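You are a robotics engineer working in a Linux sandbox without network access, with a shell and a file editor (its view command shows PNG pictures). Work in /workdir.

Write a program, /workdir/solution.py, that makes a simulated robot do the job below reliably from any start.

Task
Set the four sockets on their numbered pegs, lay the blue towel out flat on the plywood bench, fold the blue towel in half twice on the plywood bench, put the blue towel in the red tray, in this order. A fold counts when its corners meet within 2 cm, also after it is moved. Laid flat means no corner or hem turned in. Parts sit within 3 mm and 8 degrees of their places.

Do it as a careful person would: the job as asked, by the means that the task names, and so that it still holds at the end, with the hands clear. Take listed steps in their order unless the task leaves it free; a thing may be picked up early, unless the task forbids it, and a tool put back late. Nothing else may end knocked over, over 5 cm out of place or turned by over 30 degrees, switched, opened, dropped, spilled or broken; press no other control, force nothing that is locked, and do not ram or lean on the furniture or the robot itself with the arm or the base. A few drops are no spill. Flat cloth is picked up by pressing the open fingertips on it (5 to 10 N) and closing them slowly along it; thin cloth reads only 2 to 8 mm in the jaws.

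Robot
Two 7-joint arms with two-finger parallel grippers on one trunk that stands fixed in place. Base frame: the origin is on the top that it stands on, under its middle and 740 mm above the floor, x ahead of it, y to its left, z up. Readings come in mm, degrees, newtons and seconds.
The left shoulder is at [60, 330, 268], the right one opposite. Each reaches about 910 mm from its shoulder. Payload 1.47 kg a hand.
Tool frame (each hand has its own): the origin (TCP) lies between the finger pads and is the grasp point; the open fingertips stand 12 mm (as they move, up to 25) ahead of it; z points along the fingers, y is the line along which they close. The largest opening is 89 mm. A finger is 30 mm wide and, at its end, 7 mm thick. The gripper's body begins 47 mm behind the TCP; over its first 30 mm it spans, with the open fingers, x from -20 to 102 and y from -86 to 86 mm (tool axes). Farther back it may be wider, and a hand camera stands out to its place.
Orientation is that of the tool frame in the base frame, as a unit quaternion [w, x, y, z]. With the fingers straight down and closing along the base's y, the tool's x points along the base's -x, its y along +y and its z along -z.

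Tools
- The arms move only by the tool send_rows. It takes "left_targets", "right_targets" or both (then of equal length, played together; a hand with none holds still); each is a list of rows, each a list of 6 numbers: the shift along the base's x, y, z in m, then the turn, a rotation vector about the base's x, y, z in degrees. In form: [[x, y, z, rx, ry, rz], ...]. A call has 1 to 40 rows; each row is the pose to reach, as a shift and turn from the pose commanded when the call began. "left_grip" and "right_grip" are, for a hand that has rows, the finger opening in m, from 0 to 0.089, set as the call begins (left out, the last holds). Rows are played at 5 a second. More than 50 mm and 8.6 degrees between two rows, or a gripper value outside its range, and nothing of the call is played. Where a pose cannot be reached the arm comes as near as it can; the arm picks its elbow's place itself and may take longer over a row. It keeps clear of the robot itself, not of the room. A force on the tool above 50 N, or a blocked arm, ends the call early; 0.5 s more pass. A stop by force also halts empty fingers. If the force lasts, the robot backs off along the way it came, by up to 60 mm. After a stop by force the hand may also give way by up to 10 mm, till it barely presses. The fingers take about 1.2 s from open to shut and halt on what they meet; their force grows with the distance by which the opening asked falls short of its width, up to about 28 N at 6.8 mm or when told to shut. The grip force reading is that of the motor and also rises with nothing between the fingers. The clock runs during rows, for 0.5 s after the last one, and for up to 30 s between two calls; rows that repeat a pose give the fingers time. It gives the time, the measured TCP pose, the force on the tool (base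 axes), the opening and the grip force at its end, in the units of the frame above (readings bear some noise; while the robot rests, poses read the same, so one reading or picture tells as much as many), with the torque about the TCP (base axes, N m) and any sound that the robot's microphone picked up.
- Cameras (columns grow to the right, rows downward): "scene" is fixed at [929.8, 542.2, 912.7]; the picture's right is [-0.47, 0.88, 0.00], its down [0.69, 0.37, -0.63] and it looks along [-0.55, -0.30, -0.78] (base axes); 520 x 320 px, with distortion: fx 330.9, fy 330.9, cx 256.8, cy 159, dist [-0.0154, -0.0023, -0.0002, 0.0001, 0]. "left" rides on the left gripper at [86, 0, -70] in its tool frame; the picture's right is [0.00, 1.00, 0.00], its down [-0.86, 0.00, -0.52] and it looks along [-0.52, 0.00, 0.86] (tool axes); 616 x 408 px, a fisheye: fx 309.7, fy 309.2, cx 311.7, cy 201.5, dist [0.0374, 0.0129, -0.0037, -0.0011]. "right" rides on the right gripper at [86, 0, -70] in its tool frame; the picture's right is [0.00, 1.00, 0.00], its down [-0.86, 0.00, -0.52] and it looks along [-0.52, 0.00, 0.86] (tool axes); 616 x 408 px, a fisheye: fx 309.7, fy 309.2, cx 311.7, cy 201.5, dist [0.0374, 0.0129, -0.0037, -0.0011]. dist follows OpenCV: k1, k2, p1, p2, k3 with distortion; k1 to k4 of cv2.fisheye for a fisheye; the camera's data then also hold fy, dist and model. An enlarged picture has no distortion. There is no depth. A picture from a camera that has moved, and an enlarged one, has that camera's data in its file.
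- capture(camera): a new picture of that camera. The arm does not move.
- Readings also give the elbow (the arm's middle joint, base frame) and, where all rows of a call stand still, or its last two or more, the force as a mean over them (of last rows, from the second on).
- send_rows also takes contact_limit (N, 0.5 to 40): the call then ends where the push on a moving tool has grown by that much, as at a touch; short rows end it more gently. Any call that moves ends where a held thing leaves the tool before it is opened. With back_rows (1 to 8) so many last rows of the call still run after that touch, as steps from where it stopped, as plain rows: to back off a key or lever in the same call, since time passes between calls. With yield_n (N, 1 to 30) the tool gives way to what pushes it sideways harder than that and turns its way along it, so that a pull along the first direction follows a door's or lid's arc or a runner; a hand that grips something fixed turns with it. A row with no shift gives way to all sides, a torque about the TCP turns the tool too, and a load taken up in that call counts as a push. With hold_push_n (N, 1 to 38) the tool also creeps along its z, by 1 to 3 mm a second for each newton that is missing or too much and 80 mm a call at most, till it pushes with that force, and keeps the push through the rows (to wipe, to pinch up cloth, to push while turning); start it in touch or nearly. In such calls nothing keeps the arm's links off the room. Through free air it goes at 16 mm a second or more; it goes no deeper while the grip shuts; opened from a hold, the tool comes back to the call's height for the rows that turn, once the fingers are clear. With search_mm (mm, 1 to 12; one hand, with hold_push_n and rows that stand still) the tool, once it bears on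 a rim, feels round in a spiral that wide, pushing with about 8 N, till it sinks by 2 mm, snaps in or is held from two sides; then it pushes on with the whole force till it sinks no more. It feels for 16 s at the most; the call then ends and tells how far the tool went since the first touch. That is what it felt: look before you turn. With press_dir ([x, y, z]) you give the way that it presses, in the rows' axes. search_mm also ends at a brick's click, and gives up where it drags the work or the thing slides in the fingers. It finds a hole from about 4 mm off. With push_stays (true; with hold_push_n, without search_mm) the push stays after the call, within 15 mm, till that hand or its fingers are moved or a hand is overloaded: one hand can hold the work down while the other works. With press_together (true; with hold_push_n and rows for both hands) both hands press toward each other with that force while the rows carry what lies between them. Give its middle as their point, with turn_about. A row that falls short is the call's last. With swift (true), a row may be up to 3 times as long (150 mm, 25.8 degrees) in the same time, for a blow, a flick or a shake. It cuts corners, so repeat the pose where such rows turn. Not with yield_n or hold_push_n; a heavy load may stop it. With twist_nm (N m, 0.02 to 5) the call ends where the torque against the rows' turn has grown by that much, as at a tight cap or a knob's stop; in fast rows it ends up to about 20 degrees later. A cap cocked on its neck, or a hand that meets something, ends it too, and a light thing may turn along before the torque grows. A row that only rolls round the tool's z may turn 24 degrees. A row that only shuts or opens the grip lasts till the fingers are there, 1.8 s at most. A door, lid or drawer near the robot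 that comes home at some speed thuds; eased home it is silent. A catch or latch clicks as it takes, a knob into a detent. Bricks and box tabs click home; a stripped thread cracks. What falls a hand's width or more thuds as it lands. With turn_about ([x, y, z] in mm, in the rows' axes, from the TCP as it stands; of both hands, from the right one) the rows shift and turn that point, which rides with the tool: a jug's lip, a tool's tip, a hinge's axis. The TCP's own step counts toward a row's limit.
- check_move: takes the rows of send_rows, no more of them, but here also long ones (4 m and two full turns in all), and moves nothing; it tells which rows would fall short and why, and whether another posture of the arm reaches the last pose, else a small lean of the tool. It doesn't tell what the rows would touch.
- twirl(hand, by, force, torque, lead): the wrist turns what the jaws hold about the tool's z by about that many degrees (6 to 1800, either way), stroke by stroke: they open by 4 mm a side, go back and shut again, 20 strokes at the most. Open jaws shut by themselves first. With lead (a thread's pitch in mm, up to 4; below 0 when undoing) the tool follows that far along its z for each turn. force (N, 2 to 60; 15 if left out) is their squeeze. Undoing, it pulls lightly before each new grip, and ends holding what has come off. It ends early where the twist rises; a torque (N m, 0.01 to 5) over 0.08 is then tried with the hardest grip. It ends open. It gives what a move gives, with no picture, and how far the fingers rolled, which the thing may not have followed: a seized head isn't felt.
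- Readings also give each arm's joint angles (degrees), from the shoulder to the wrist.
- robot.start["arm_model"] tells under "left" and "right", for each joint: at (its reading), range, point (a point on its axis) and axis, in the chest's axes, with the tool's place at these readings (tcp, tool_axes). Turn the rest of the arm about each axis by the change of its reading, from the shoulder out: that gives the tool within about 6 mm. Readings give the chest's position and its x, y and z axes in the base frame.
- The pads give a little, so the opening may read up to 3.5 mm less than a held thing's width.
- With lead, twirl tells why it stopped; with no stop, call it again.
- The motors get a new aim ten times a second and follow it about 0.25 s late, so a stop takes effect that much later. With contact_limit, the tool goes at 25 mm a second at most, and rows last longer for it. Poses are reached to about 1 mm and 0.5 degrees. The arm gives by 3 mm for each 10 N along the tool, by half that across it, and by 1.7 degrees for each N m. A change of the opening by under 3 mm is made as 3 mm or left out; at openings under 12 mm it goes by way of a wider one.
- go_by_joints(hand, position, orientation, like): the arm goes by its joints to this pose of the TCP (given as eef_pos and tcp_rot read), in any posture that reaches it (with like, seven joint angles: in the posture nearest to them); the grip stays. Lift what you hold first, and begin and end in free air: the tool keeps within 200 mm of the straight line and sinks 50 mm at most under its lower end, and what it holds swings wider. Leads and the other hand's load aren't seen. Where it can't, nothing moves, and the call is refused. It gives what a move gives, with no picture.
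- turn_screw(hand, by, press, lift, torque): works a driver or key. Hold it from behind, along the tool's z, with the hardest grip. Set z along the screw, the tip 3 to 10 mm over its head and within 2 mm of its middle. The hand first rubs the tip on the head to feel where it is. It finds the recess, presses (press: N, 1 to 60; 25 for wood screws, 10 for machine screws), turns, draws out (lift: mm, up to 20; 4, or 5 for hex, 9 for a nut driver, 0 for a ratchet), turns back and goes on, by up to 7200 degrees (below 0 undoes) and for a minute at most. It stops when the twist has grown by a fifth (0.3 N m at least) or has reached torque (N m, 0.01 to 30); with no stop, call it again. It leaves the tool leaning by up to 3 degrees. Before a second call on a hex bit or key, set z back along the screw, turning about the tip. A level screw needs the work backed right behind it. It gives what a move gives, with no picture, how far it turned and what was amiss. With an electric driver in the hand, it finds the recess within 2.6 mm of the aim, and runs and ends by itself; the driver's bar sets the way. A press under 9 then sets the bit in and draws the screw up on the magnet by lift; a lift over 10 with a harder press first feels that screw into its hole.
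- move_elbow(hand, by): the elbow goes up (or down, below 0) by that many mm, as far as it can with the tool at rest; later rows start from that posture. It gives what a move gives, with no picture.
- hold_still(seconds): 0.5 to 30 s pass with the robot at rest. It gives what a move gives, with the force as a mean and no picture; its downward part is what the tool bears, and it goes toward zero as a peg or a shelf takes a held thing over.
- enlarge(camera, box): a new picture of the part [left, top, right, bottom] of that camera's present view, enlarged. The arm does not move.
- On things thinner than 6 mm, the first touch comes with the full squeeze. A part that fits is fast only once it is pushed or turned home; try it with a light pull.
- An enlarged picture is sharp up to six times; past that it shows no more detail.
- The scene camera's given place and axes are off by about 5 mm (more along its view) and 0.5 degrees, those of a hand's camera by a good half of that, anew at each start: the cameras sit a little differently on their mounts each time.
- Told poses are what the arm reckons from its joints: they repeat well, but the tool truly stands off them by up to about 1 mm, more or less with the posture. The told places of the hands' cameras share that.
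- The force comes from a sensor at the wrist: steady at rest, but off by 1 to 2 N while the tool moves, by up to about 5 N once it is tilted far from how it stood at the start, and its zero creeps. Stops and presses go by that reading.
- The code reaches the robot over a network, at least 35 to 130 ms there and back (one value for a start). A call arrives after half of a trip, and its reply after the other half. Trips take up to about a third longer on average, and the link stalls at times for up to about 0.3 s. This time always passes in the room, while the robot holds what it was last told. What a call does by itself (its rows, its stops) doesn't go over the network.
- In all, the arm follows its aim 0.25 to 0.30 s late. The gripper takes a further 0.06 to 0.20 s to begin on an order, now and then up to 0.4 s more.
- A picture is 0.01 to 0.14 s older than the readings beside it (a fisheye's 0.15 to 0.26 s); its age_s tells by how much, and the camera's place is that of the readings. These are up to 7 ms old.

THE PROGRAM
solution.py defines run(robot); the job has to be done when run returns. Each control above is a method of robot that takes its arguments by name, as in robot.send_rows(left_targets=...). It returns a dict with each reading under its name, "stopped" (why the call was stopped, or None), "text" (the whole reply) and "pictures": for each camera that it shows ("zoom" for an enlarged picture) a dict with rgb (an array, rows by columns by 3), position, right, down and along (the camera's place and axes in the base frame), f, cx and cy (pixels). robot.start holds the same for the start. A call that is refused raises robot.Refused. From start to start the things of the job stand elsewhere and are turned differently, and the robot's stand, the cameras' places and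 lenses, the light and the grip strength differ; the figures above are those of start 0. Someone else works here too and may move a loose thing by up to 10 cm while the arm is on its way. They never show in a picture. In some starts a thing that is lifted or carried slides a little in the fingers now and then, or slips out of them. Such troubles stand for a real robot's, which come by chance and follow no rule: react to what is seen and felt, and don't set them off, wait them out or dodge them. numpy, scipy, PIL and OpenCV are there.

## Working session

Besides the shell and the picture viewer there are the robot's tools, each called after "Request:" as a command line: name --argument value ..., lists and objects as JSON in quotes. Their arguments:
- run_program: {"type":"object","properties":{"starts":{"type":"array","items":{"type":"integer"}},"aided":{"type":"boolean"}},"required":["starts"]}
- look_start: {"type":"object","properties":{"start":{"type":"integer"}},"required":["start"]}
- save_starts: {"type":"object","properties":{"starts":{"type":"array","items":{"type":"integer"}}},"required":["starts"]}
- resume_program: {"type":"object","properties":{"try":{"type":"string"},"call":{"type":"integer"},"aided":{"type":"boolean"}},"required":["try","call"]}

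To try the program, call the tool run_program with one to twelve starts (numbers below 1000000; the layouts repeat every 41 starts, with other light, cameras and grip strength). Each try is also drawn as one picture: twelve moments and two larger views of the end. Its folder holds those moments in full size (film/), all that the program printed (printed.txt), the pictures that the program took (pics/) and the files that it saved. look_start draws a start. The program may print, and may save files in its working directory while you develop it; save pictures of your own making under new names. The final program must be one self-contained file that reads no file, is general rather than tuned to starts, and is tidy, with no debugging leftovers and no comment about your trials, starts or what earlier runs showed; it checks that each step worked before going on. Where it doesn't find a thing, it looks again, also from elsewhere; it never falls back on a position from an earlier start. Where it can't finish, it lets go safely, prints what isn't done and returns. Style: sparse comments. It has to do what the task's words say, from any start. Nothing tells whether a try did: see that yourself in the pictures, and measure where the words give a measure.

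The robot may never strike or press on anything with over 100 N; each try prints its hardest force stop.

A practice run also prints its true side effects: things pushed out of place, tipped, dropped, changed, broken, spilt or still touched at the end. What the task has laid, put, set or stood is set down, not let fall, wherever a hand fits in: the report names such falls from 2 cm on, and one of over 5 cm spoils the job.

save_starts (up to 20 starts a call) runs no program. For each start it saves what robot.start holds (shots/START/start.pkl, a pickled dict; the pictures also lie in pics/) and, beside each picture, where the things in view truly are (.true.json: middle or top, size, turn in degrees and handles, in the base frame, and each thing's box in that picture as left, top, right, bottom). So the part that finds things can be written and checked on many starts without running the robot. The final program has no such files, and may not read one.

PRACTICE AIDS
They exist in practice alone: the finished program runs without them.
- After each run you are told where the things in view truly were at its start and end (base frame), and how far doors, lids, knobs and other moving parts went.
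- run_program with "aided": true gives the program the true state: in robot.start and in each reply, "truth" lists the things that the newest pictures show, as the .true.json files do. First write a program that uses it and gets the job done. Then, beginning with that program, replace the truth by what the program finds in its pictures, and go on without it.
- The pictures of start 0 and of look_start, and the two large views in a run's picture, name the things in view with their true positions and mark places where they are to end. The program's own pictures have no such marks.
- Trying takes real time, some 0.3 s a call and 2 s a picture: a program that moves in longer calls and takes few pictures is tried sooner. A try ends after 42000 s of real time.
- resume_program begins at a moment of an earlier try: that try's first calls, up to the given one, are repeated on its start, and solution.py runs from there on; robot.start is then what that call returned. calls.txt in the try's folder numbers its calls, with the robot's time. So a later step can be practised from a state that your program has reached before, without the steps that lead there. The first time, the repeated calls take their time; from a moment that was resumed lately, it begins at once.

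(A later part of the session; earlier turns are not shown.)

View /workdir/tmp/m0.png

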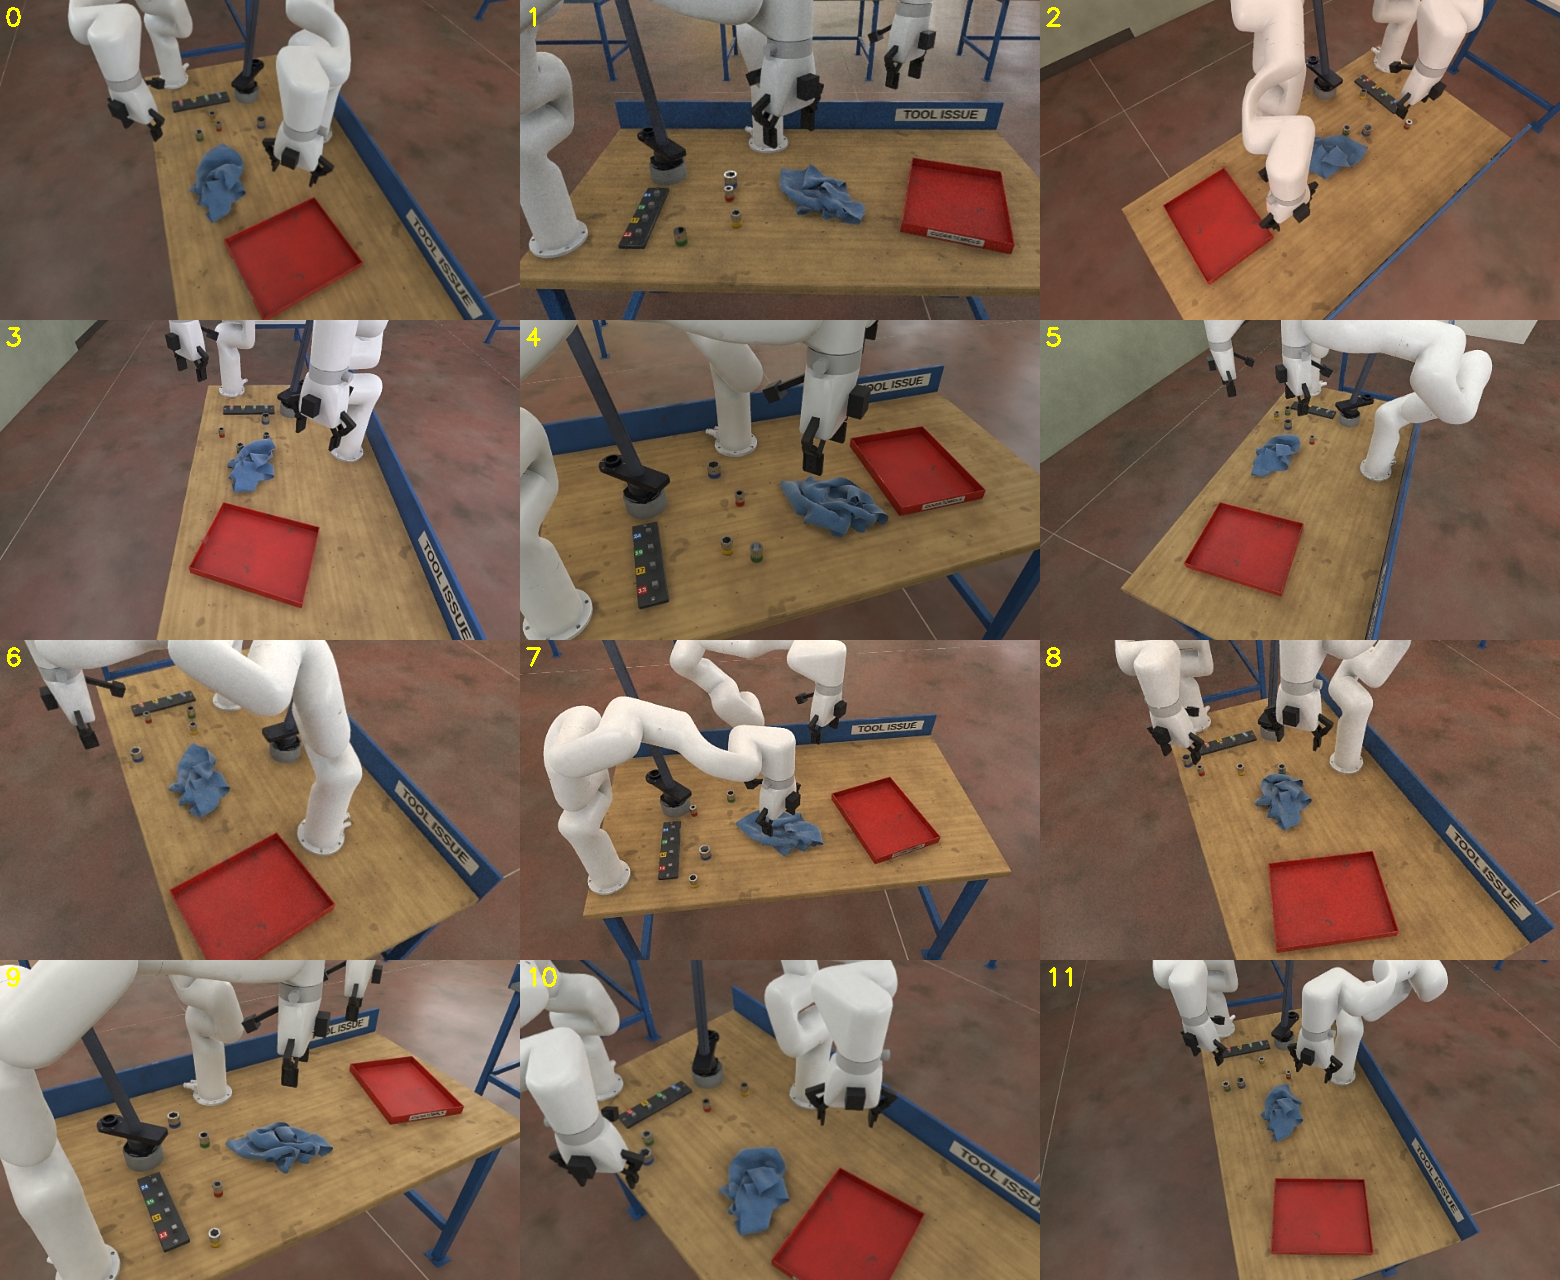

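View /workdir/tmp/m1.png

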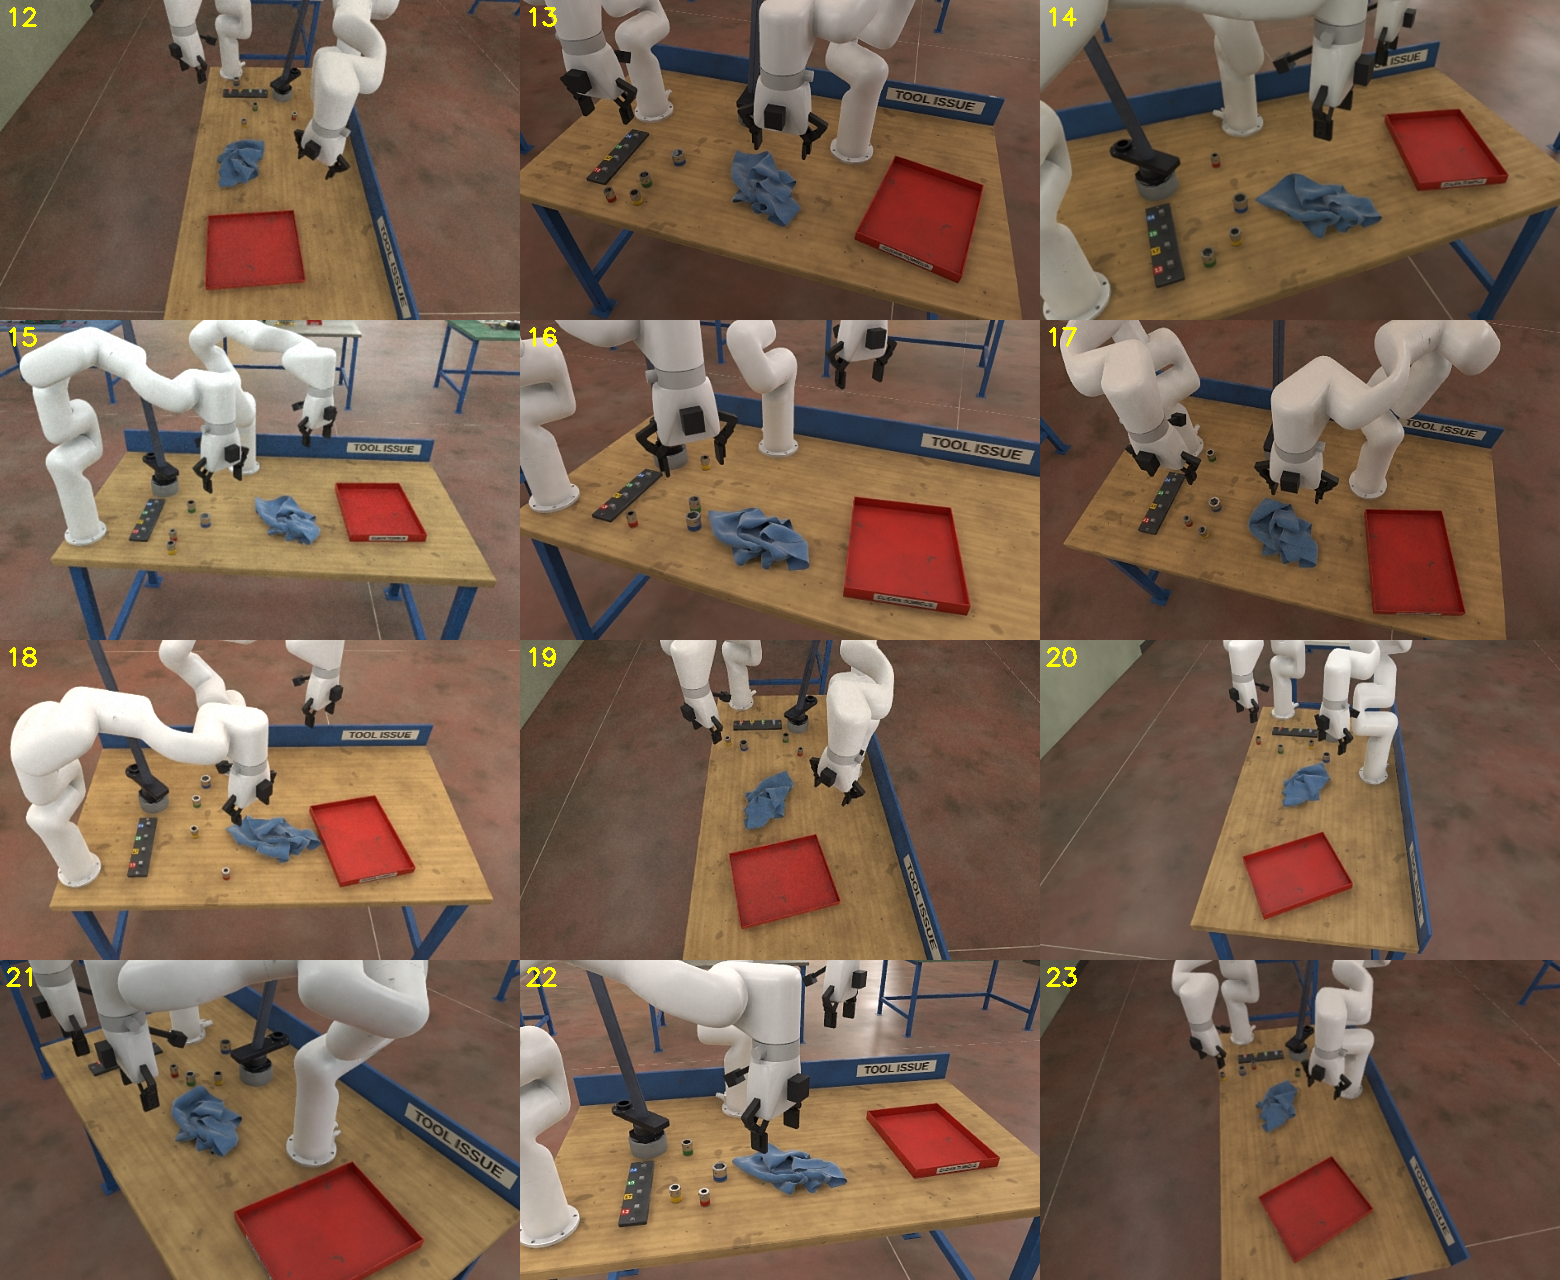

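View /workdir/tmp/m2.png

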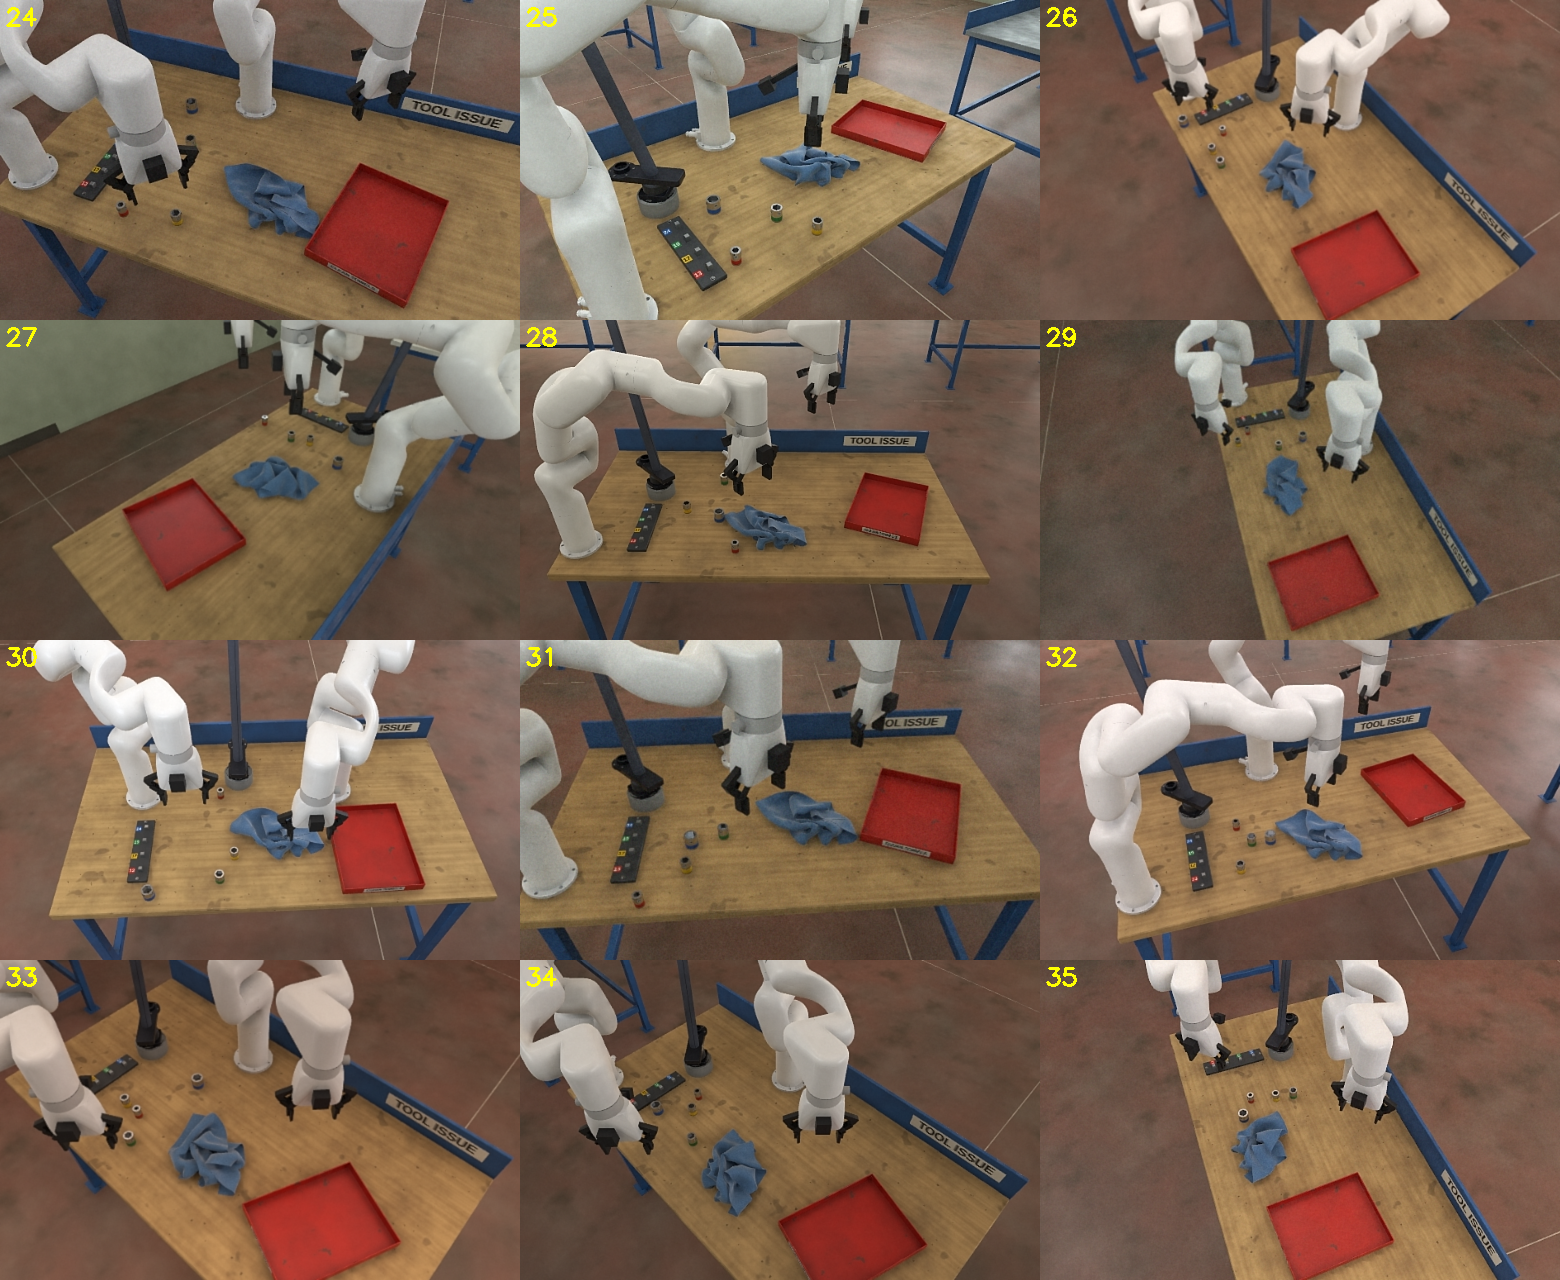

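View /workdir/tmp/m3.png

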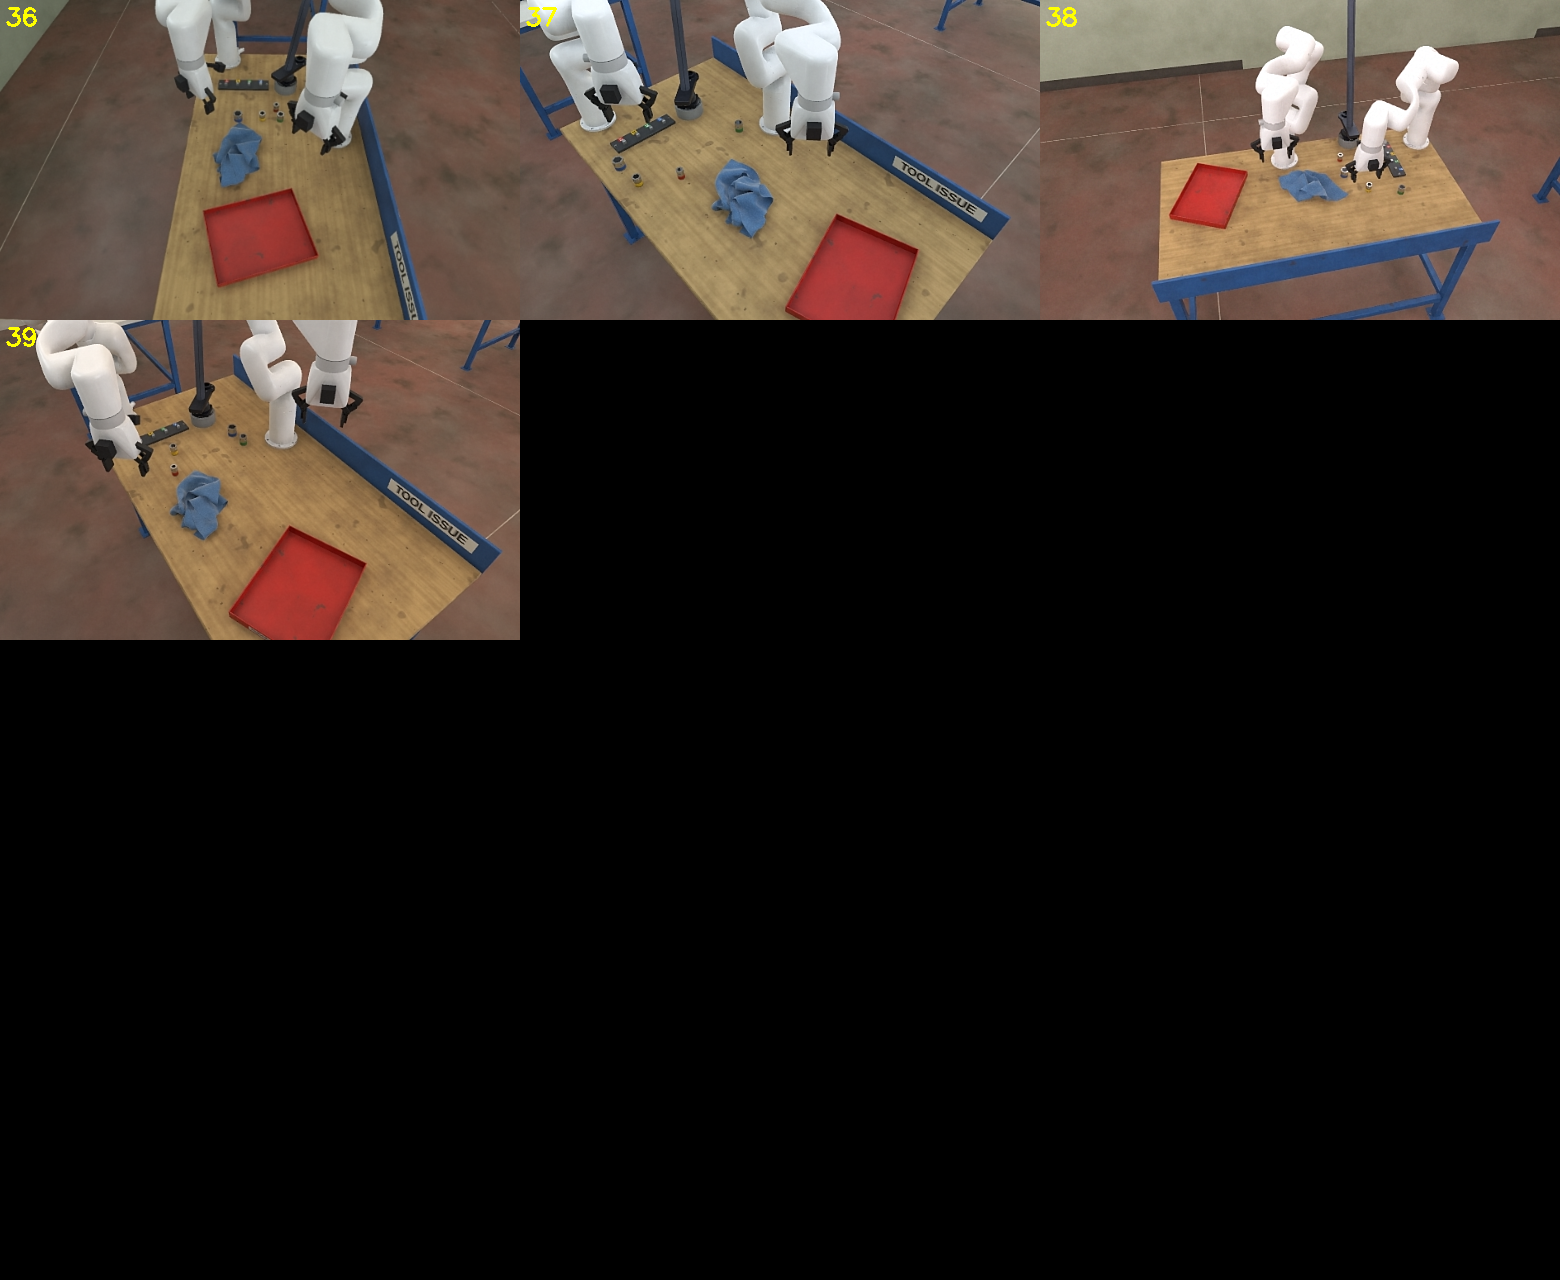

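Request:
save_starts --starts '[40,41,42,43,82]'

```text
shots/40: start.pkl, pics/000_scene.true.json, pics/000_right.true.json, pics/000_left.true.json
shots/41: start.pkl, pics/000_scene.true.json, pics/000_right.true.json, pics/000_left.true.json
shots/42: start.pkl, pics/000_scene.true.json, pics/000_right.true.json, pics/000_left.true.json
shots/43: start.pkl, pics/000_scene.true.json, pics/000_right.true.json, pics/000_left.true.json
shots/82: start.pkl, pics/000_scene.true.json, pics/000_right.true.json, pics/000_left.true.json
```

```bash
cd /workdir; for s in 0 41 82 1 42 40; do cat shots/$s/pics/000_scene.true.json; echo; echo; done; python3 -c "
import pickle,json
for s in range(44):
    d=pickle.load(open(f'shots/{s}/start.pkl','rb'))
    p=d['pictures']
    print(s,d['left_eef_pos'],d['right_eef_pos'],d['left_joint angles'],d['right_joint angles'],p['scene']['rgb'].shape[:2],p['scene']['f'],p['left']['rgb'].shape[:2],p['left']['f'],p['right']['f'],p['left']['model'], d['arm_model']['left']['point'][0])
"
```

```text
{"time_s": 0.0, "things": [{"name": "thirteen millimetre socket", "centre": [221.0, 5.0, 19.0], "size": [23.0, 23.0, 38.0], "yaw": 171.0, "tilt": 0, "foot_top_z": [0.0, 38.0], "box": [215, 120, 222, 132]}, {"name": "seventeen millimetre socket", "centre": [188.0, -43.0, 19.0], "size": [25.0, 25.0, 38.0], "yaw": -121.0, "tilt": 0, "foot_top_z": [0.0, 38.0], "box": [209, 111, 216, 123]}, {"name": "nineteen millimetre socket", "centre": [294.0, -32.0, 19.0], "size": [28.0, 28.0, 38.0], "yaw": 137.0, "tilt": 0, "foot_top_z": [0.0, 38.0], "box": [195, 129, 204, 142]}, {"name": "twenty-four millimetre socket", "centre": [128.0, 136.0, 19.0], "size": [35.0, 35.0, 38.0], "yaw": -59.0, "tilt": 0, "foot_top_z": [0.0, 38.0], "box": [256, 116, 266, 129]},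 {"name": "blue towel", "centre": [443.0, 139.0, 16.0], "corners": [[428.0, 235.0, 4.0], [289.0, 63.0, 20.0], [503.0, 67.0, 1.0], [566.0, 201.0, 7.0]], "top_z": 53.0, "own_corners": [[408.0, 83.0, 1.0], [549.0, 162.0, 1.0], [514.0, 208.0, 23.0], [303.0, 75.0, 1.0]], "lies_open": 0.28, "box": [189, 143, 245, 223]}, {"name": "plywood bench", "top": [318.0, 247.0, 0.0], "size": [1290.0, 690.0], "yaw": 45.0}, {"name": "red tray", "top": [542.0, 450.0, 4.0], "size": [230.0, 300.0], "yaw": 56.0}, {"name": "red tray", "centre": [542.0, 450.0, 15.0], "size": [240.0, 310.0, 30.0], "yaw": 56.0, "tilt": 0, "foot_top_z": [0.0, 30.0], "box": [224, 197, 363, 322]}]}

{"time_s": 0.0, "things": [{"name": "thirteen millimetre socket", "centre": [221.0, 5.0, 19.0], "size": [23.0, 23.0, 38.0], "yaw": 171.0, "tilt": 0, "foot_top_z": [0.0, 38.0], "box": [155, 160, 166, 176]}, {"name": "seventeen millimetre socket", "centre": [188.0, -43.0, 19.0], "size": [25.0, 25.0, 38.0], "yaw": -121.0, "tilt": 0, "foot_top_z": [0.0, 38.0], "box": [138, 154, 148, 171]}, {"name": "nineteen millimetre socket", "centre": [294.0, -32.0, 19.0], "size": [28.0, 28.0, 38.0], "yaw": 137.0, "tilt": 0, "foot_top_z": [0.0, 38.0], "box": [139, 177, 152, 195]}, {"name": "twenty-four millimetre socket", "centre": [128.0, 136.0, 19.0], "size": [35.0, 35.0, 38.0], "yaw": -59.0, "tilt": 0, "foot_top_z": [0.0, 38.0], "box": [200, 136, 213, 153]}, {"name": "blue towel", "centre": [443.0, 139.0, 16.0], "corners": [[428.0, 235.0, 4.0], [289.0, 63.0, 20.0], [503.0, 67.0, 1.0], [566.0, 201.0, 7.0]], "top_z": 53.0, "own_corners": [[408.0, 83.0, 1.0], [549.0, 162.0, 1.0], [514.0, 208.0, 23.0], [303.0, 75.0, 1.0]], "lies_open": 0.28, "box": [171, 179, 257, 262]}, {"name": "plywood bench", "top": [318.0, 247.0, 0.0], "size": [1290.0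, 690.0], "yaw": 45.0}, {"name": "red tray", "top": [542.0, 450.0, 4.0], "size": [230.0, 300.0], "yaw": 56.0}, {"name": "red tray", "centre": [542.0, 450.0, 15.0], "size": [240.0, 310.0, 30.0], "yaw": 56.0, "tilt": 0, "foot_top_z": [0.0, 30.0], "box": [282, 178, 423, 314]}]}

{"time_s": 0.0, "things": [{"name": "thirteen millimetre socket", "centre": [221.0, 5.0, 19.0], "size": [23.0, 23.0, 38.0], "yaw": 171.0, "tilt": 0, "foot_top_z": [0.0, 38.0], "box": [182, 126, 191, 140]}, {"name": "seventeen millimetre socket", "centre": [188.0, -43.0, 19.0], "size": [25.0, 25.0, 38.0], "yaw": -121.0, "tilt": 0, "foot_top_z": [0.0, 38.0], "box": [174, 117, 183, 131]}, {"name": "nineteen millimetre socket", "centre": [294.0, -32.0, 19.0], "size": [28.0, 28.0, 38.0], "yaw": 137.0, "tilt": 0, "foot_top_z": [0.0, 38.0], "box": [158, 134, 169, 150]}, {"name": "twenty-four millimetre socket", "centre": [128.0, 136.0, 19.0], "size": [35.0, 35.0, 38.0], "yaw": -59.0, "tilt": 0, "foot_top_z": [0.0, 38.0], "box": [231, 119, 243, 135]}, {"name": "blue towel", "centre": [443.0, 139.0, 16.0], "corners": [[428.0, 235.0, 4.0], [289.0, 63.0, 20.0], [503.0, 67.0, 1.0], [566.0, 201.0, 7.0]], "top_z": 53.0, "own_corners": [[408.0, 83.0, 1.0], [549.0, 162.0, 1.0], [514.0, 208.0, 23.0], [303.0, 75.0, 1.0]], "lies_open": 0.28, "box": [153, 147, 224, 230]}, {"name": "plywood bench", "top": [318.0, 247.0, 0.0], "size": [1290.0, 690.0], "yaw": 45.0}, {"name": "red tray", "top": [542.0, 450.0, 4.0], "size": [230.0, 300.0], "yaw": 56.0}, {"name": "red tray", "centre": [542.0, 450.0, 15.0], "size": [240.0, 310.0, 30.0], "yaw": 56.0, "tilt": 0, "foot_top_z": [0.0, 30.0], "box": [200, 192, 378, 324]}]}

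{"time_s": 0.0, "things": [{"name": "thirteen millimetre socket", "centre": [214.0, 53.0, 19.0], "size": [23.0, 23.0, 38.0], "yaw": 105.0, "tilt": 0, "foot_top_z": [0.0, 38.0], "box": [204, 185, 214, 203]}, {"name": "seventeen millimetre socket", "centre": [307.0, 3.0, 19.0], "size": [25.0, 25.0, 38.0], "yaw": -24.0, "tilt": 0, "foot_top_z": [0.0, 38.0], "box": [210, 209, 222, 229]}, {"name": "nineteen millimetre socket", "centre": [269.0, -128.0, 19.0], "size": [28.0, 28.0, 38.0], "yaw": 45.0, "tilt": 0, "foot_top_z": [0.0, 38.0], "box": [153, 226, 168, 247]}, {"name": "twenty-four millimetre socket", "centre": [165.0, 97.0, 19.0], "size": [35.0, 35.0, 38.0], "yaw": -89.0, "tilt": 0, "foot_top_z": [0.0, 38.0], "box": [204, 171, 217, 189]}, {"name": "blue towel", "centre": [378.0, 228.0, 15.0], "corners": [[213.0, 245.0, 14.0], [381.0, 137.0, 1.0], [514.0, 217.0, 16.0], [387.0, 321.0, 3.0]], "top_z": 57.0, "own_corners": [[322.0, 214.0, 1.0], [474.0, 193.0, 1.0], [456.0, 256.0, 13.0], [237.0, 257.0, 1.0]], "lies_open": 0.25, "box": [259, 164, 345, 224]}, {"name": "plywood bench", "top": [318.0, 247.0, 0.0], "size": [1290.0, 690.0], "yaw": 45.0}, {"name": "red tray", "top": [630.0, 457.0, 4.0], "size": [230.0, 300.0], "yaw": 27.0}, {"name": "red tray", "centre": [630.0, 457.0, 15.0], "size": [240.0, 310.0, 30.0], "yaw": 27.0, "tilt": 0, "foot_top_z": [0.0, 30.0], "box": [380, 157, 495, 255]}]}

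{"time_s": 0.0, "things": [{"name": "thirteen millimetre socket", "centre": [214.0, 53.0, 19.0], "size": [23.0, 23.0, 38.0], "yaw": 105.0, "tilt": 0, "foot_top_z": [0.0, 38.0], "box": [202, 188, 211, 204]}, {"name": "seventeen millimetre socket", "centre": [307.0, 3.0, 19.0], "size": [25.0, 25.0, 38.0], "yaw": -24.0, "tilt": 0, "foot_top_z": [0.0, 38.0], "box": [209, 214, 220, 233]}, {"name": "nineteen millimetre socket", "centre": [269.0, -128.0, 19.0], "size": [28.0, 28.0, 38.0], "yaw": 45.0, "tilt": 0, "foot_top_z": [0.0, 38.0], "box": [154, 233, 168, 253]}, {"name": "twenty-four millimetre socket", "centre": [165.0, 97.0, 19.0], "size": [35.0, 35.0, 38.0], "yaw": -89.0, "tilt": 0, "foot_top_z": [0.0, 38.0], "box": [201, 171, 215, 189]}, {"name": "blue towel", "centre": [378.0, 228.0, 15.0], "corners": [[213.0, 245.0, 14.0], [381.0, 137.0, 1.0], [514.0, 217.0, 16.0], [387.0, 321.0, 3.0]], "top_z": 57.0, "own_corners": [[322.0, 214.0, 1.0], [474.0, 193.0, 1.0], [456.0, 256.0, 13.0], [237.0, 257.0, 1.0]], "lies_open": 0.25, "box": [256, 162, 340, 228]}, {"name": "plywood bench", "top": [318.0, 247.0, 0.0], "size": [1290.0, 690.0], "yaw": 45.0}, {"name": "red tray", "top": [630.0, 457.0, 4.0], "size": [230.0, 300.0], "yaw": 27.0}, {"name": "red tray", "centre": [630.0, 457.0, 15.0], "size": [240.0, 310.0, 30.0], "yaw": 27.0, "tilt": 0, "foot_top_z": [0.0, 30.0], "box": [372, 154, 482, 260]}]}

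{"time_s": 0.0, "things": [{"name": "thirteen millimetre socket", "centre": [232.0, -143.0, 19.0], "size": [23.0, 23.0, 38.0], "yaw": 2.0, "tilt": 0, "foot_top_z": [0.0, 38.0], "box": [114, 188, 126, 203]}, {"name": "seventeen millimetre socket", "centre": [149.0, -26.0, 19.0], "size": [25.0, 25.0, 38.0], "yaw": -48.0, "tilt": 0, "foot_top_z": [0.0, 38.0], "box": [148, 154, 158, 169]}, {"name": "nineteen millimetre socket", "centre": [350.0, -135.0, 19.0], "size": [28.0, 28.0, 38.0], "yaw": 158.0, "tilt": 0, "foot_top_z": [0.0, 38.0], "box": [126, 219, 140, 236]}, {"name": "twenty-four millimetre socket", "centre": [141.0, 47.0, 19.0], "size": [35.0, 35.0, 38.0], "yaw": -169.0, "tilt": 0, "foot_top_z": [0.0, 38.0], "box": [169, 143, 182, 161]}, {"name": "blue towel", "centre": [467.0, 168.0, 15.0], "corners": [[304.0, 135.0, 14.0], [414.0, 91.0, 11.0], [604.0, 196.0, 6.0], [467.0, 262.0, 4.0]], "top_z": 48.0, "own_corners": [[415.0, 135.0, 1.0], [575.0, 163.0, 1.0], [543.0, 212.0, 26.0], [326.0, 168.0, 1.0]], "lies_open": 0.25, "box": [221, 180, 298, 261]}, {"name": "plywood bench", "top": [318.0, 247.0, 0.0], "size": [1290.0, 690.0], "yaw": 45.0}, {"name": "red tray", "top": [616.0, 524.0, 4.0], "size": [230.0, 300.0], "yaw": 55.0}, {"name": "red tray", "centre": [616.0, 524.0, 15.0], "size": [240.0, 310.0, 30.0], "yaw": 55.0, "tilt": 0, "foot_top_z": [0.0, 30.0], "box": [356, 162, 461, 278]}]}

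0 [464.0, 397.1, 268.2] [536.6, -1.7, 288.6] [-68.2, -21.9, 51.3, 123.2, 18.0, 71.9, 155.2] [15.1, 22.1, 25.2, 80.3, -9.4, 79.6, -139.6] (320, 520) 330.9 (408, 616) 309.7 309.7 fisheye [60.0, 330.0, 0.0]
1 [455.9, 420.7, 304.1] [462.1, 29.1, 303.1] [-51.9, -17.5, 33.9, 119.0, 10.0, 75.8, 158.2] [34.5, 12.0, 8.3, 89.9, -1.7, 78.2, -137.1] (320, 520) 425.2 (408, 616) 309.7 309.7 fisheye [60.0, 330.0, 0.0]
2 [390.2, -29.8, 290.1] [411.4, -505.5, 249.2] [39.8, 1.9, 7.8, 104.5, -0.3, 73.6, -132.4] [-68.0, -19.9, 37.1, 129.3, 12.8, 67.3, 142.4] (320, 520) 309.9 (408, 616) 309.7 309.7 fisheye [60.0, 330.0, 0.0]
3 [432.1, 411.0, 327.2] [460.8, -35.4, 345.1] [-48.6, -22.6, 29.7, 119.6, 11.1, 80.3, 157.3] [27.7, 3.9, 9.1, 93.1, -0.6, 83.0, -143.2] (320, 520) 303.0 (408, 616) 309.7 309.7 fisheye [60.0, 330.0, 0.0]
4 [371.0, 451.4, 335.9] [462.7, -14.3, 337.6] [-55.7, -32.0, 25.4, 125.3, 13.3, 84.4, 144.9] [27.8, 6.8, 11.2, 90.9, -1.4, 82.4, -140.9] (320, 520) 429.3 (408, 616) 309.7 309.7 fisheye [60.0, 330.0, 0.0]
5 [383.0, 260.4, 352.8] [532.1, -54.5, 267.0] [80.6, -46.8, -42.9, 120.9, -29.9, 96.1, -135.3] [-0.8, 16.5, 36.2, 93.2, -10.1, 73.7, -142.8] (320, 520) 274.2 (408, 616) 309.7 309.7 fisheye [60.0, 330.0, 0.0]
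6 [532.0, 13.7, 291.3] [483.0, -439.7, 249.2] [12.7, 19.8, 26.4, 83.2, -8.8, 79.0, -140.3] [-59.1, -9.5, 42.1, 121.0, 6.9, 66.3, 159.8] (320, 520) 379.3 (408, 616) 309.7 309.7 fisheye [60.0, 330.0, 0.0]
7 [382.0, 331.3, 313.4] [463.8, 1.9, 254.6] [-50.2, -40.6, 35.7, 130.2, 22.4, 85.1, 156.4] [31.7, 9.3, 8.4, 101.3, -1.5, 69.5, -139.4] (320, 520) 429.3 (408, 616) 309.7 309.7 fisheye [60.0, 330.0, 0.0]
8 [382.8, 259.9, 338.8] [458.8, -61.1, 248.5] [45.3, -32.4, -24.3, 125.3, -12.8, 84.9, -154.4] [28.5, 1.5, 5.6, 111.8, -0.2, 66.7, -145.9] (320, 520) 343.1 (408, 616) 309.7 309.7 fisheye [60.0, 330.0, 0.0]
9 [461.9, 420.3, 308.2] [390.2, 32.7, 338.0] [-71.2, -21.7, 49.5, 116.9, 16.7, 78.2, 152.6] [54.1, 2.3, -6.6, 96.2, 0.3, 81.5, -132.5] (320, 520) 399.5 (408, 616) 309.7 309.7 fisheye [60.0, 330.0, 0.0]
10 [434.3, 385.7, 320.1] [570.6, -70.4, 272.8] [-47.9, -23.8, 32.1, 121.1, 12.6, 79.7, 159.8] [0.9, 22.0, 32.9, 84.6, -12.1, 77.0, -145.4] (320, 520) 428.8 (408, 616) 309.7 309.7 fisheye [60.0, 330.0, 0.0]
11 [389.4, 338.1, 328.6] [462.9, -17.1, 295.8] [58.7, -43.5, -40.9, 126.0, -26.8, 89.7, -153.2] [27.2, 6.1, 11.3, 98.6, -1.3, 75.3, -141.2] (320, 520) 297.5 (408, 616) 309.7 309.7 fisheye [60.0, 330.0, 0.0]
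12 [437.7, 488.8, 310.9] [461.9, -33.7, 351.8] [-54.4, -15.4, 27.7, 117.3, 7.3, 76.5, 150.7] [27.8, 4.4, 9.1, 91.4, -0.7, 84.2, -143.0] (320, 520) 266.4 (408, 616) 309.7 309.7 fisheye [60.0, 330.0, 0.0]
13 [410.3, 214.2, 271.3] [434.3, -160.1, 288.2] [37.4, -22.0, -16.5, 130.5, -6.5, 70.7, -155.8] [83.1, -22.0, -50.3, 120.2, -17.5, 75.0, -140.5] (320, 520) 398.8 (408, 616) 309.7 309.7 fisheye [60.0, 330.0, 0.0]
14 [441.5, 464.2, 259.0] [462.8, 4.4, 351.3] [-50.6, -15.6, 28.3, 125.9, 7.9, 68.1, 153.8] [29.6, 9.6, 11.4, 85.2, -1.9, 85.4, -138.9] (320, 520) 422.6 (408, 616) 309.7 309.7 fisheye [60.0, 330.0, 0.0]
15 [428.8, 333.3, 265.9] [458.3, -64.6, 276.1] [-49.3, -28.8, 40.9, 130.7, 19.3, 72.8, 162.0] [28.1, 0.1, 5.6, 108.8, 0.0, 71.0, -146.3] (320, 520) 429.3 (408, 616) 309.7 309.7 fisheye [60.0, 330.0, 0.0]
16 [386.1, 386.2, 336.4] [502.3, -26.4, 290.9] [-37.6, -31.2, 20.7, 125.8, 10.6, 83.9, 159.2] [13.6, 12.2, 23.7, 92.6, -5.1, 76.1, -142.1] (320, 520) 429.3 (408, 616) 309.7 309.7 fisheye [60.0, 330.0, 0.0]
17 [358.6, 157.8, 350.7] [367.5, -134.1, 335.2] [53.1, -27.3, -17.5, 121.3, -8.0, 84.9, -141.8] [61.0, -24.4, -22.7, 121.0, -9.3, 81.9, -138.6] (320, 520) 351.1 (408, 616) 309.7 309.7 fisheye [60.0, 330.0, 0.0]
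18 [355.6, 419.3, 335.0] [462.8, 10.1, 324.7] [-52.1, -37.6, 24.7, 128.8, 14.8, 86.3, 146.9] [29.7, 9.8, 11.8, 89.3, -2.0, 81.1, -138.4] (320, 520) 429.3 (408, 616) 309.7 309.7 fisheye [60.0, 330.0, 0.0]
19 [391.2, 443.7, 276.8] [489.6, 18.5, 298.1] [-54.3, -29.1, 29.2, 132.5, 14.3, 73.9, 147.6] [26.7, 15.3, 14.7, 86.6, -3.9, 78.5, -138.3] (320, 520) 285.2 (408, 616) 309.7 309.7 fisheye [60.0, 330.0, 0.0]
20 [378.0, 373.7, 343.1] [462.3, -22.1, 299.1] [-49.6, -36.6, 29.2, 125.5, 16.9, 87.6, 153.8] [31.2, 5.4, 6.5, 98.8, -0.6, 75.8, -142.1] (320, 520) 366.8 (408, 616) 309.7 309.7 fisheye [60.0, 330.0, 0.0]
21 [414.6, 206.2, 270.8] [455.4, -82.4, 248.9] [83.2, -35.2, -51.4, 128.1, -27.5, 77.2, -135.9] [26.2, -1.4, 5.7, 115.0, 0.2, 66.3, -148.1] (320, 520) 429.3 (408, 616) 309.7 309.7 fisheye [60.0, 330.0, 0.0]
22 [376.5, 355.7, 349.7] [486.9, -76.8, 267.7] [56.8, -45.5, -38.9, 123.7, -26.8, 94.3, -154.8] [15.8, 4.0, 15.4, 105.8, -1.1, 70.4, -148.5] (320, 520) 429.3 (408, 616) 309.7 309.7 fisheye [60.0, 330.0, 0.0]
23 [384.3, 371.2, 304.4] [457.4, -72.9, 252.0] [-37.6, -33.2, 23.3, 131.8, 12.8, 79.4, 159.8] [27.2, -0.2, 5.7, 113.1, 0.0, 67.0, -147.0] (320, 520) 285.9 (408, 616) 309.7 309.7 fisheye [60.0, 330.0, 0.0]
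24 [440.0, 454.0, 249.7] [459.8, -51.2, 245.1] [-48.0, -16.2, 27.3, 128.2, 8.1, 66.3, 154.9] [28.8, 2.8, 6.2, 110.8, -0.3, 66.4, -144.9] (320, 520) 429.3 (408, 616) 309.7 309.7 fisheye [60.0, 330.0, 0.0]
25 [442.4, 384.5, 299.1] [387.0, -58.8, 296.8] [-57.4, -25.0, 40.8, 122.9, 16.5, 77.1, 156.9] [35.6, -10.3, 3.7, 116.6, 0.7, 73.8, -140.8] (320, 520) 402.4 (408, 616) 309.7 309.7 fisheye [60.0, 330.0, 0.0]
26 [384.8, 256.8, 294.6] [378.8, -100.9, 305.2] [67.8, -41.0, -40.8, 131.4, -25.6, 82.7, -141.8] [48.2, -17.1, -10.8, 121.4, -3.3, 75.4, -141.3] (320, 520) 429.3 (408, 616) 309.7 309.7 fisheye [60.0, 330.0, 0.0]
27 [346.6, 306.8, 347.1] [462.8, -1.5, 333.8] [64.6, -51.4, -35.3, 128.0, -27.0, 96.8, -142.8] [30.2, 8.3, 9.9, 89.6, -1.4, 82.2, -139.8] (320, 520) 316.0 (408, 616) 309.7 309.7 fisheye [60.0, 330.0, 0.0]
28 [371.2, 430.9, 340.1] [513.0, -3.1, 314.6] [-51.9, -33.3, 24.6, 125.6, 13.2, 85.4, 148.0] [17.9, 17.3, 22.1, 82.0, -6.5, 82.0, -140.0] (320, 520) 429.3 (408, 616) 309.7 309.7 fisheye [60.0, 330.0, 0.0]
29 [480.4, 398.6, 315.1] [508.0, -69.2, 270.1] [-81.6, -24.7, 59.9, 112.7, 21.5, 80.9, 152.3] [8.9, 8.7, 23.0, 100.2, -3.6, 71.8, -147.2] (320, 520) 376.9 (408, 616) 309.7 309.7 fisheye [60.0, 330.0, 0.0]
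30 [426.5, 180.6, 251.6] [370.2, -127.1, 342.1] [38.5, -15.6, -14.9, 128.7, -4.2, 66.4, -154.0] [60.8, -22.9, -22.1, 118.9, -8.5, 82.6, -138.6] (320, 520) 429.3 (408, 616) 309.7 309.7 fisheye [60.0, 330.0, 0.0]
31 [484.8, 370.0, 258.1] [497.4, -33.2, 323.0] [88.5, -53.1, -68.1, 118.0, -48.0, 88.9, -146.4] [17.6, 10.4, 18.7, 89.1, -3.4, 81.0, -143.4] (320, 520) 429.3 (408, 616) 309.7 309.7 fisheye [60.0, 330.0, 0.0]
32 [409.9, 463.0, 325.2] [462.6, 12.0, 314.6] [-54.7, -23.5, 27.5, 121.1, 10.8, 80.2, 149.0] [30.1, 9.9, 11.4, 90.9, -1.9, 79.4, -138.3] (320, 520) 429.3 (408, 616) 309.7 309.7 fisheye [60.0, 330.0, 0.0]
33 [474.5, 443.2, 257.2] [532.7, -35.7, 263.0] [-47.4, -10.0, 30.1, 121.3, 5.4, 67.5, 160.3] [5.7, 18.1, 31.2, 90.9, -9.7, 73.7, -141.6] (320, 520) 429.3 (408, 616) 309.7 309.7 fisheye [60.0, 330.0, 0.0]
34 [485.6, 388.0, 252.0] [528.8, -57.1, 270.8] [-69.1, -16.1, 56.1, 121.8, 14.3, 68.0, 160.4] [0.8, 15.1, 33.9, 93.7, -8.7, 73.9, -143.8] (320, 520) 394.2 (408, 616) 309.7 309.7 fisheye [60.0, 330.0, 0.0]
35 [370.1, 427.8, 335.5] [390.6, -29.5, 336.3] [-42.0, -31.9, 18.0, 126.9, 9.5, 83.8, 152.5] [38.4, -6.3, 3.6, 106.1, 0.5, 80.3, -138.1] (320, 520) 427.4 (408, 616) 309.7 309.7 fisheye [60.0, 330.0, 0.0]
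36 [368.5, 401.2, 317.7] [461.3, 36.5, 255.0] [-50.0, -36.9, 27.0, 130.8, 15.9, 83.3, 150.2] [37.0, 13.4, 6.1, 95.8, -1.5, 70.9, -136.5] (320, 520) 290.1 (408, 616) 309.7 309.7 fisheye [60.0, 330.0, 0.0]
37 [438.0, 421.3, 254.3] [390.3, -32.9, 310.2] [-52.6, -20.4, 34.6, 129.2, 12.3, 68.3, 155.7] [36.9, -6.9, 4.8, 110.9, 0.6, 75.9, -138.5] (320, 520) 377.6 (408, 616) 309.7 309.7 fisheye [60.0, 330.0, 0.0]
38 [454.2, -89.0, 244.1] [375.3, -416.5, 339.8] [36.3, 20.4, 12.7, 88.3, -4.6, 71.8, -130.3] [-49.6, -33.4, 24.8, 125.6, 13.5, 85.4, 150.4] (320, 520) 429.3 (408, 616) 309.7 309.7 fisheye [60.0, 330.0, 0.0]
39 [356.2, 467.0, 327.8] [545.8, -10.6, 251.9] [-58.2, -33.6, 24.6, 127.8, 13.4, 83.5, 141.2] [11.7, 23.3, 27.4, 85.1, -10.9, 74.2, -139.8] (320, 520) 351.3 (408, 616) 309.7 309.7 fisheye [60.0, 330.0, 0.0]
40 [454.6, 342.8, 250.0] [390.0, -35.8, 329.3] [57.6, -26.0, -51.7, 128.1, -21.5, 70.1, -163.4] [36.4, -7.3, 5.0, 108.2, 0.7, 79.0, -138.8] (320, 520) 427.9 (408, 616) 309.7 309.7 fisheye [60.0, 330.0, 0.0]
41 [388.4, 359.2, 329.8] [462.2, -25.6, 287.9] [56.6, -44.2, -41.5, 125.6, -27.5, 90.5, -156.0] [26.2, 5.1, 11.5, 101.1, -1.0, 73.9, -142.1] (320, 520) 429.3 (408, 616) 309.7 309.7 fisheye [60.0, 330.0, 0.0]
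42 [434.4, 470.6, 276.7] [462.9, 19.4, 297.5] [-50.0, -16.8, 26.1, 124.3, 7.8, 71.0, 152.6] [32.2, 10.8, 9.7, 92.4, -1.8, 76.9, -137.7] (320, 520) 426.4 (408, 616) 309.7 309.7 fisheye [60.0, 330.0, 0.0]
43 [462.1, -22.8, 332.2] [434.6, -461.4, 346.9] [31.3, 11.6, 11.4, 85.8, -2.3, 82.9, -137.2] [-71.2, -22.7, 41.9, 113.2, 15.0, 84.2, 146.8] (320, 520) 363.8 (408, 616) 309.7 309.7 fisheye [60.0, 330.0, 0.0]
```

```bash
cd /workdir; cat > solution.py <<'EOF'
import numpy as np, time, pickle
from scipy.spatial.transform import Rotation as Rot
def show(r):
    print(r['text'].replace('\n',' | '), list(r.get('pictures',{}).keys()), r['stopped'])
def run(robot):
    s=robot.start
    print([m for m in dir(robot) if not m.startswith('_')])
    print(s.keys())
    print(s.get('truth'))
    p=np.array(s['right_eef_pos'])
    def go(hand,p0,p1,yaw=0,**kw):
        d=(np.array(p1)-p0)/1000
        n=int(max(np.linalg.norm(d)/0.045,abs(yaw)/8))+1
        rows=[list(d*(i+1)/n)+[0,0,yaw*(i+1)/n] for i in range(n)]
        t=time.time()
        r=getattr(robot,'send_rows')(**{hand+'_targets':rows},**kw); show(r); print(time.time()-t)
        return r
    r=go('right',p,[300,-50,200],yaw=120)
    print(r.keys())
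    r=robot.capture(camera='right'); show(r)
    r=go('right',np.array([300,-50,200]),[200,-150,120],yaw=0)
    r=robot.capture(camera='right'); show(r)
    r=robot.enlarge(camera='right',box=[200,100,420,260]); show(r)
    print({k:(v.shape if k=='rgb' else v) for k,v in r['pictures']['zoom'].items()})
    r=robot.enlarge(camera='scene',box=[160,80,290,150]); show(r)
    print({k:(v.shape if k=='rgb' else v) for k,v in r['pictures']['zoom'].items()})
    print(r.get('truth'))
    print(robot.check_move(right_targets=[[0.9,0,0,0,0,0]]))
    print(robot.check_move(right_targets=[[-0.2,0.15,0,0,0,0]]))
    print(robot.check_move(right_targets=[[0.1,0.1,0,0,0,0]]))
EOF
```

```text
(no output)
```

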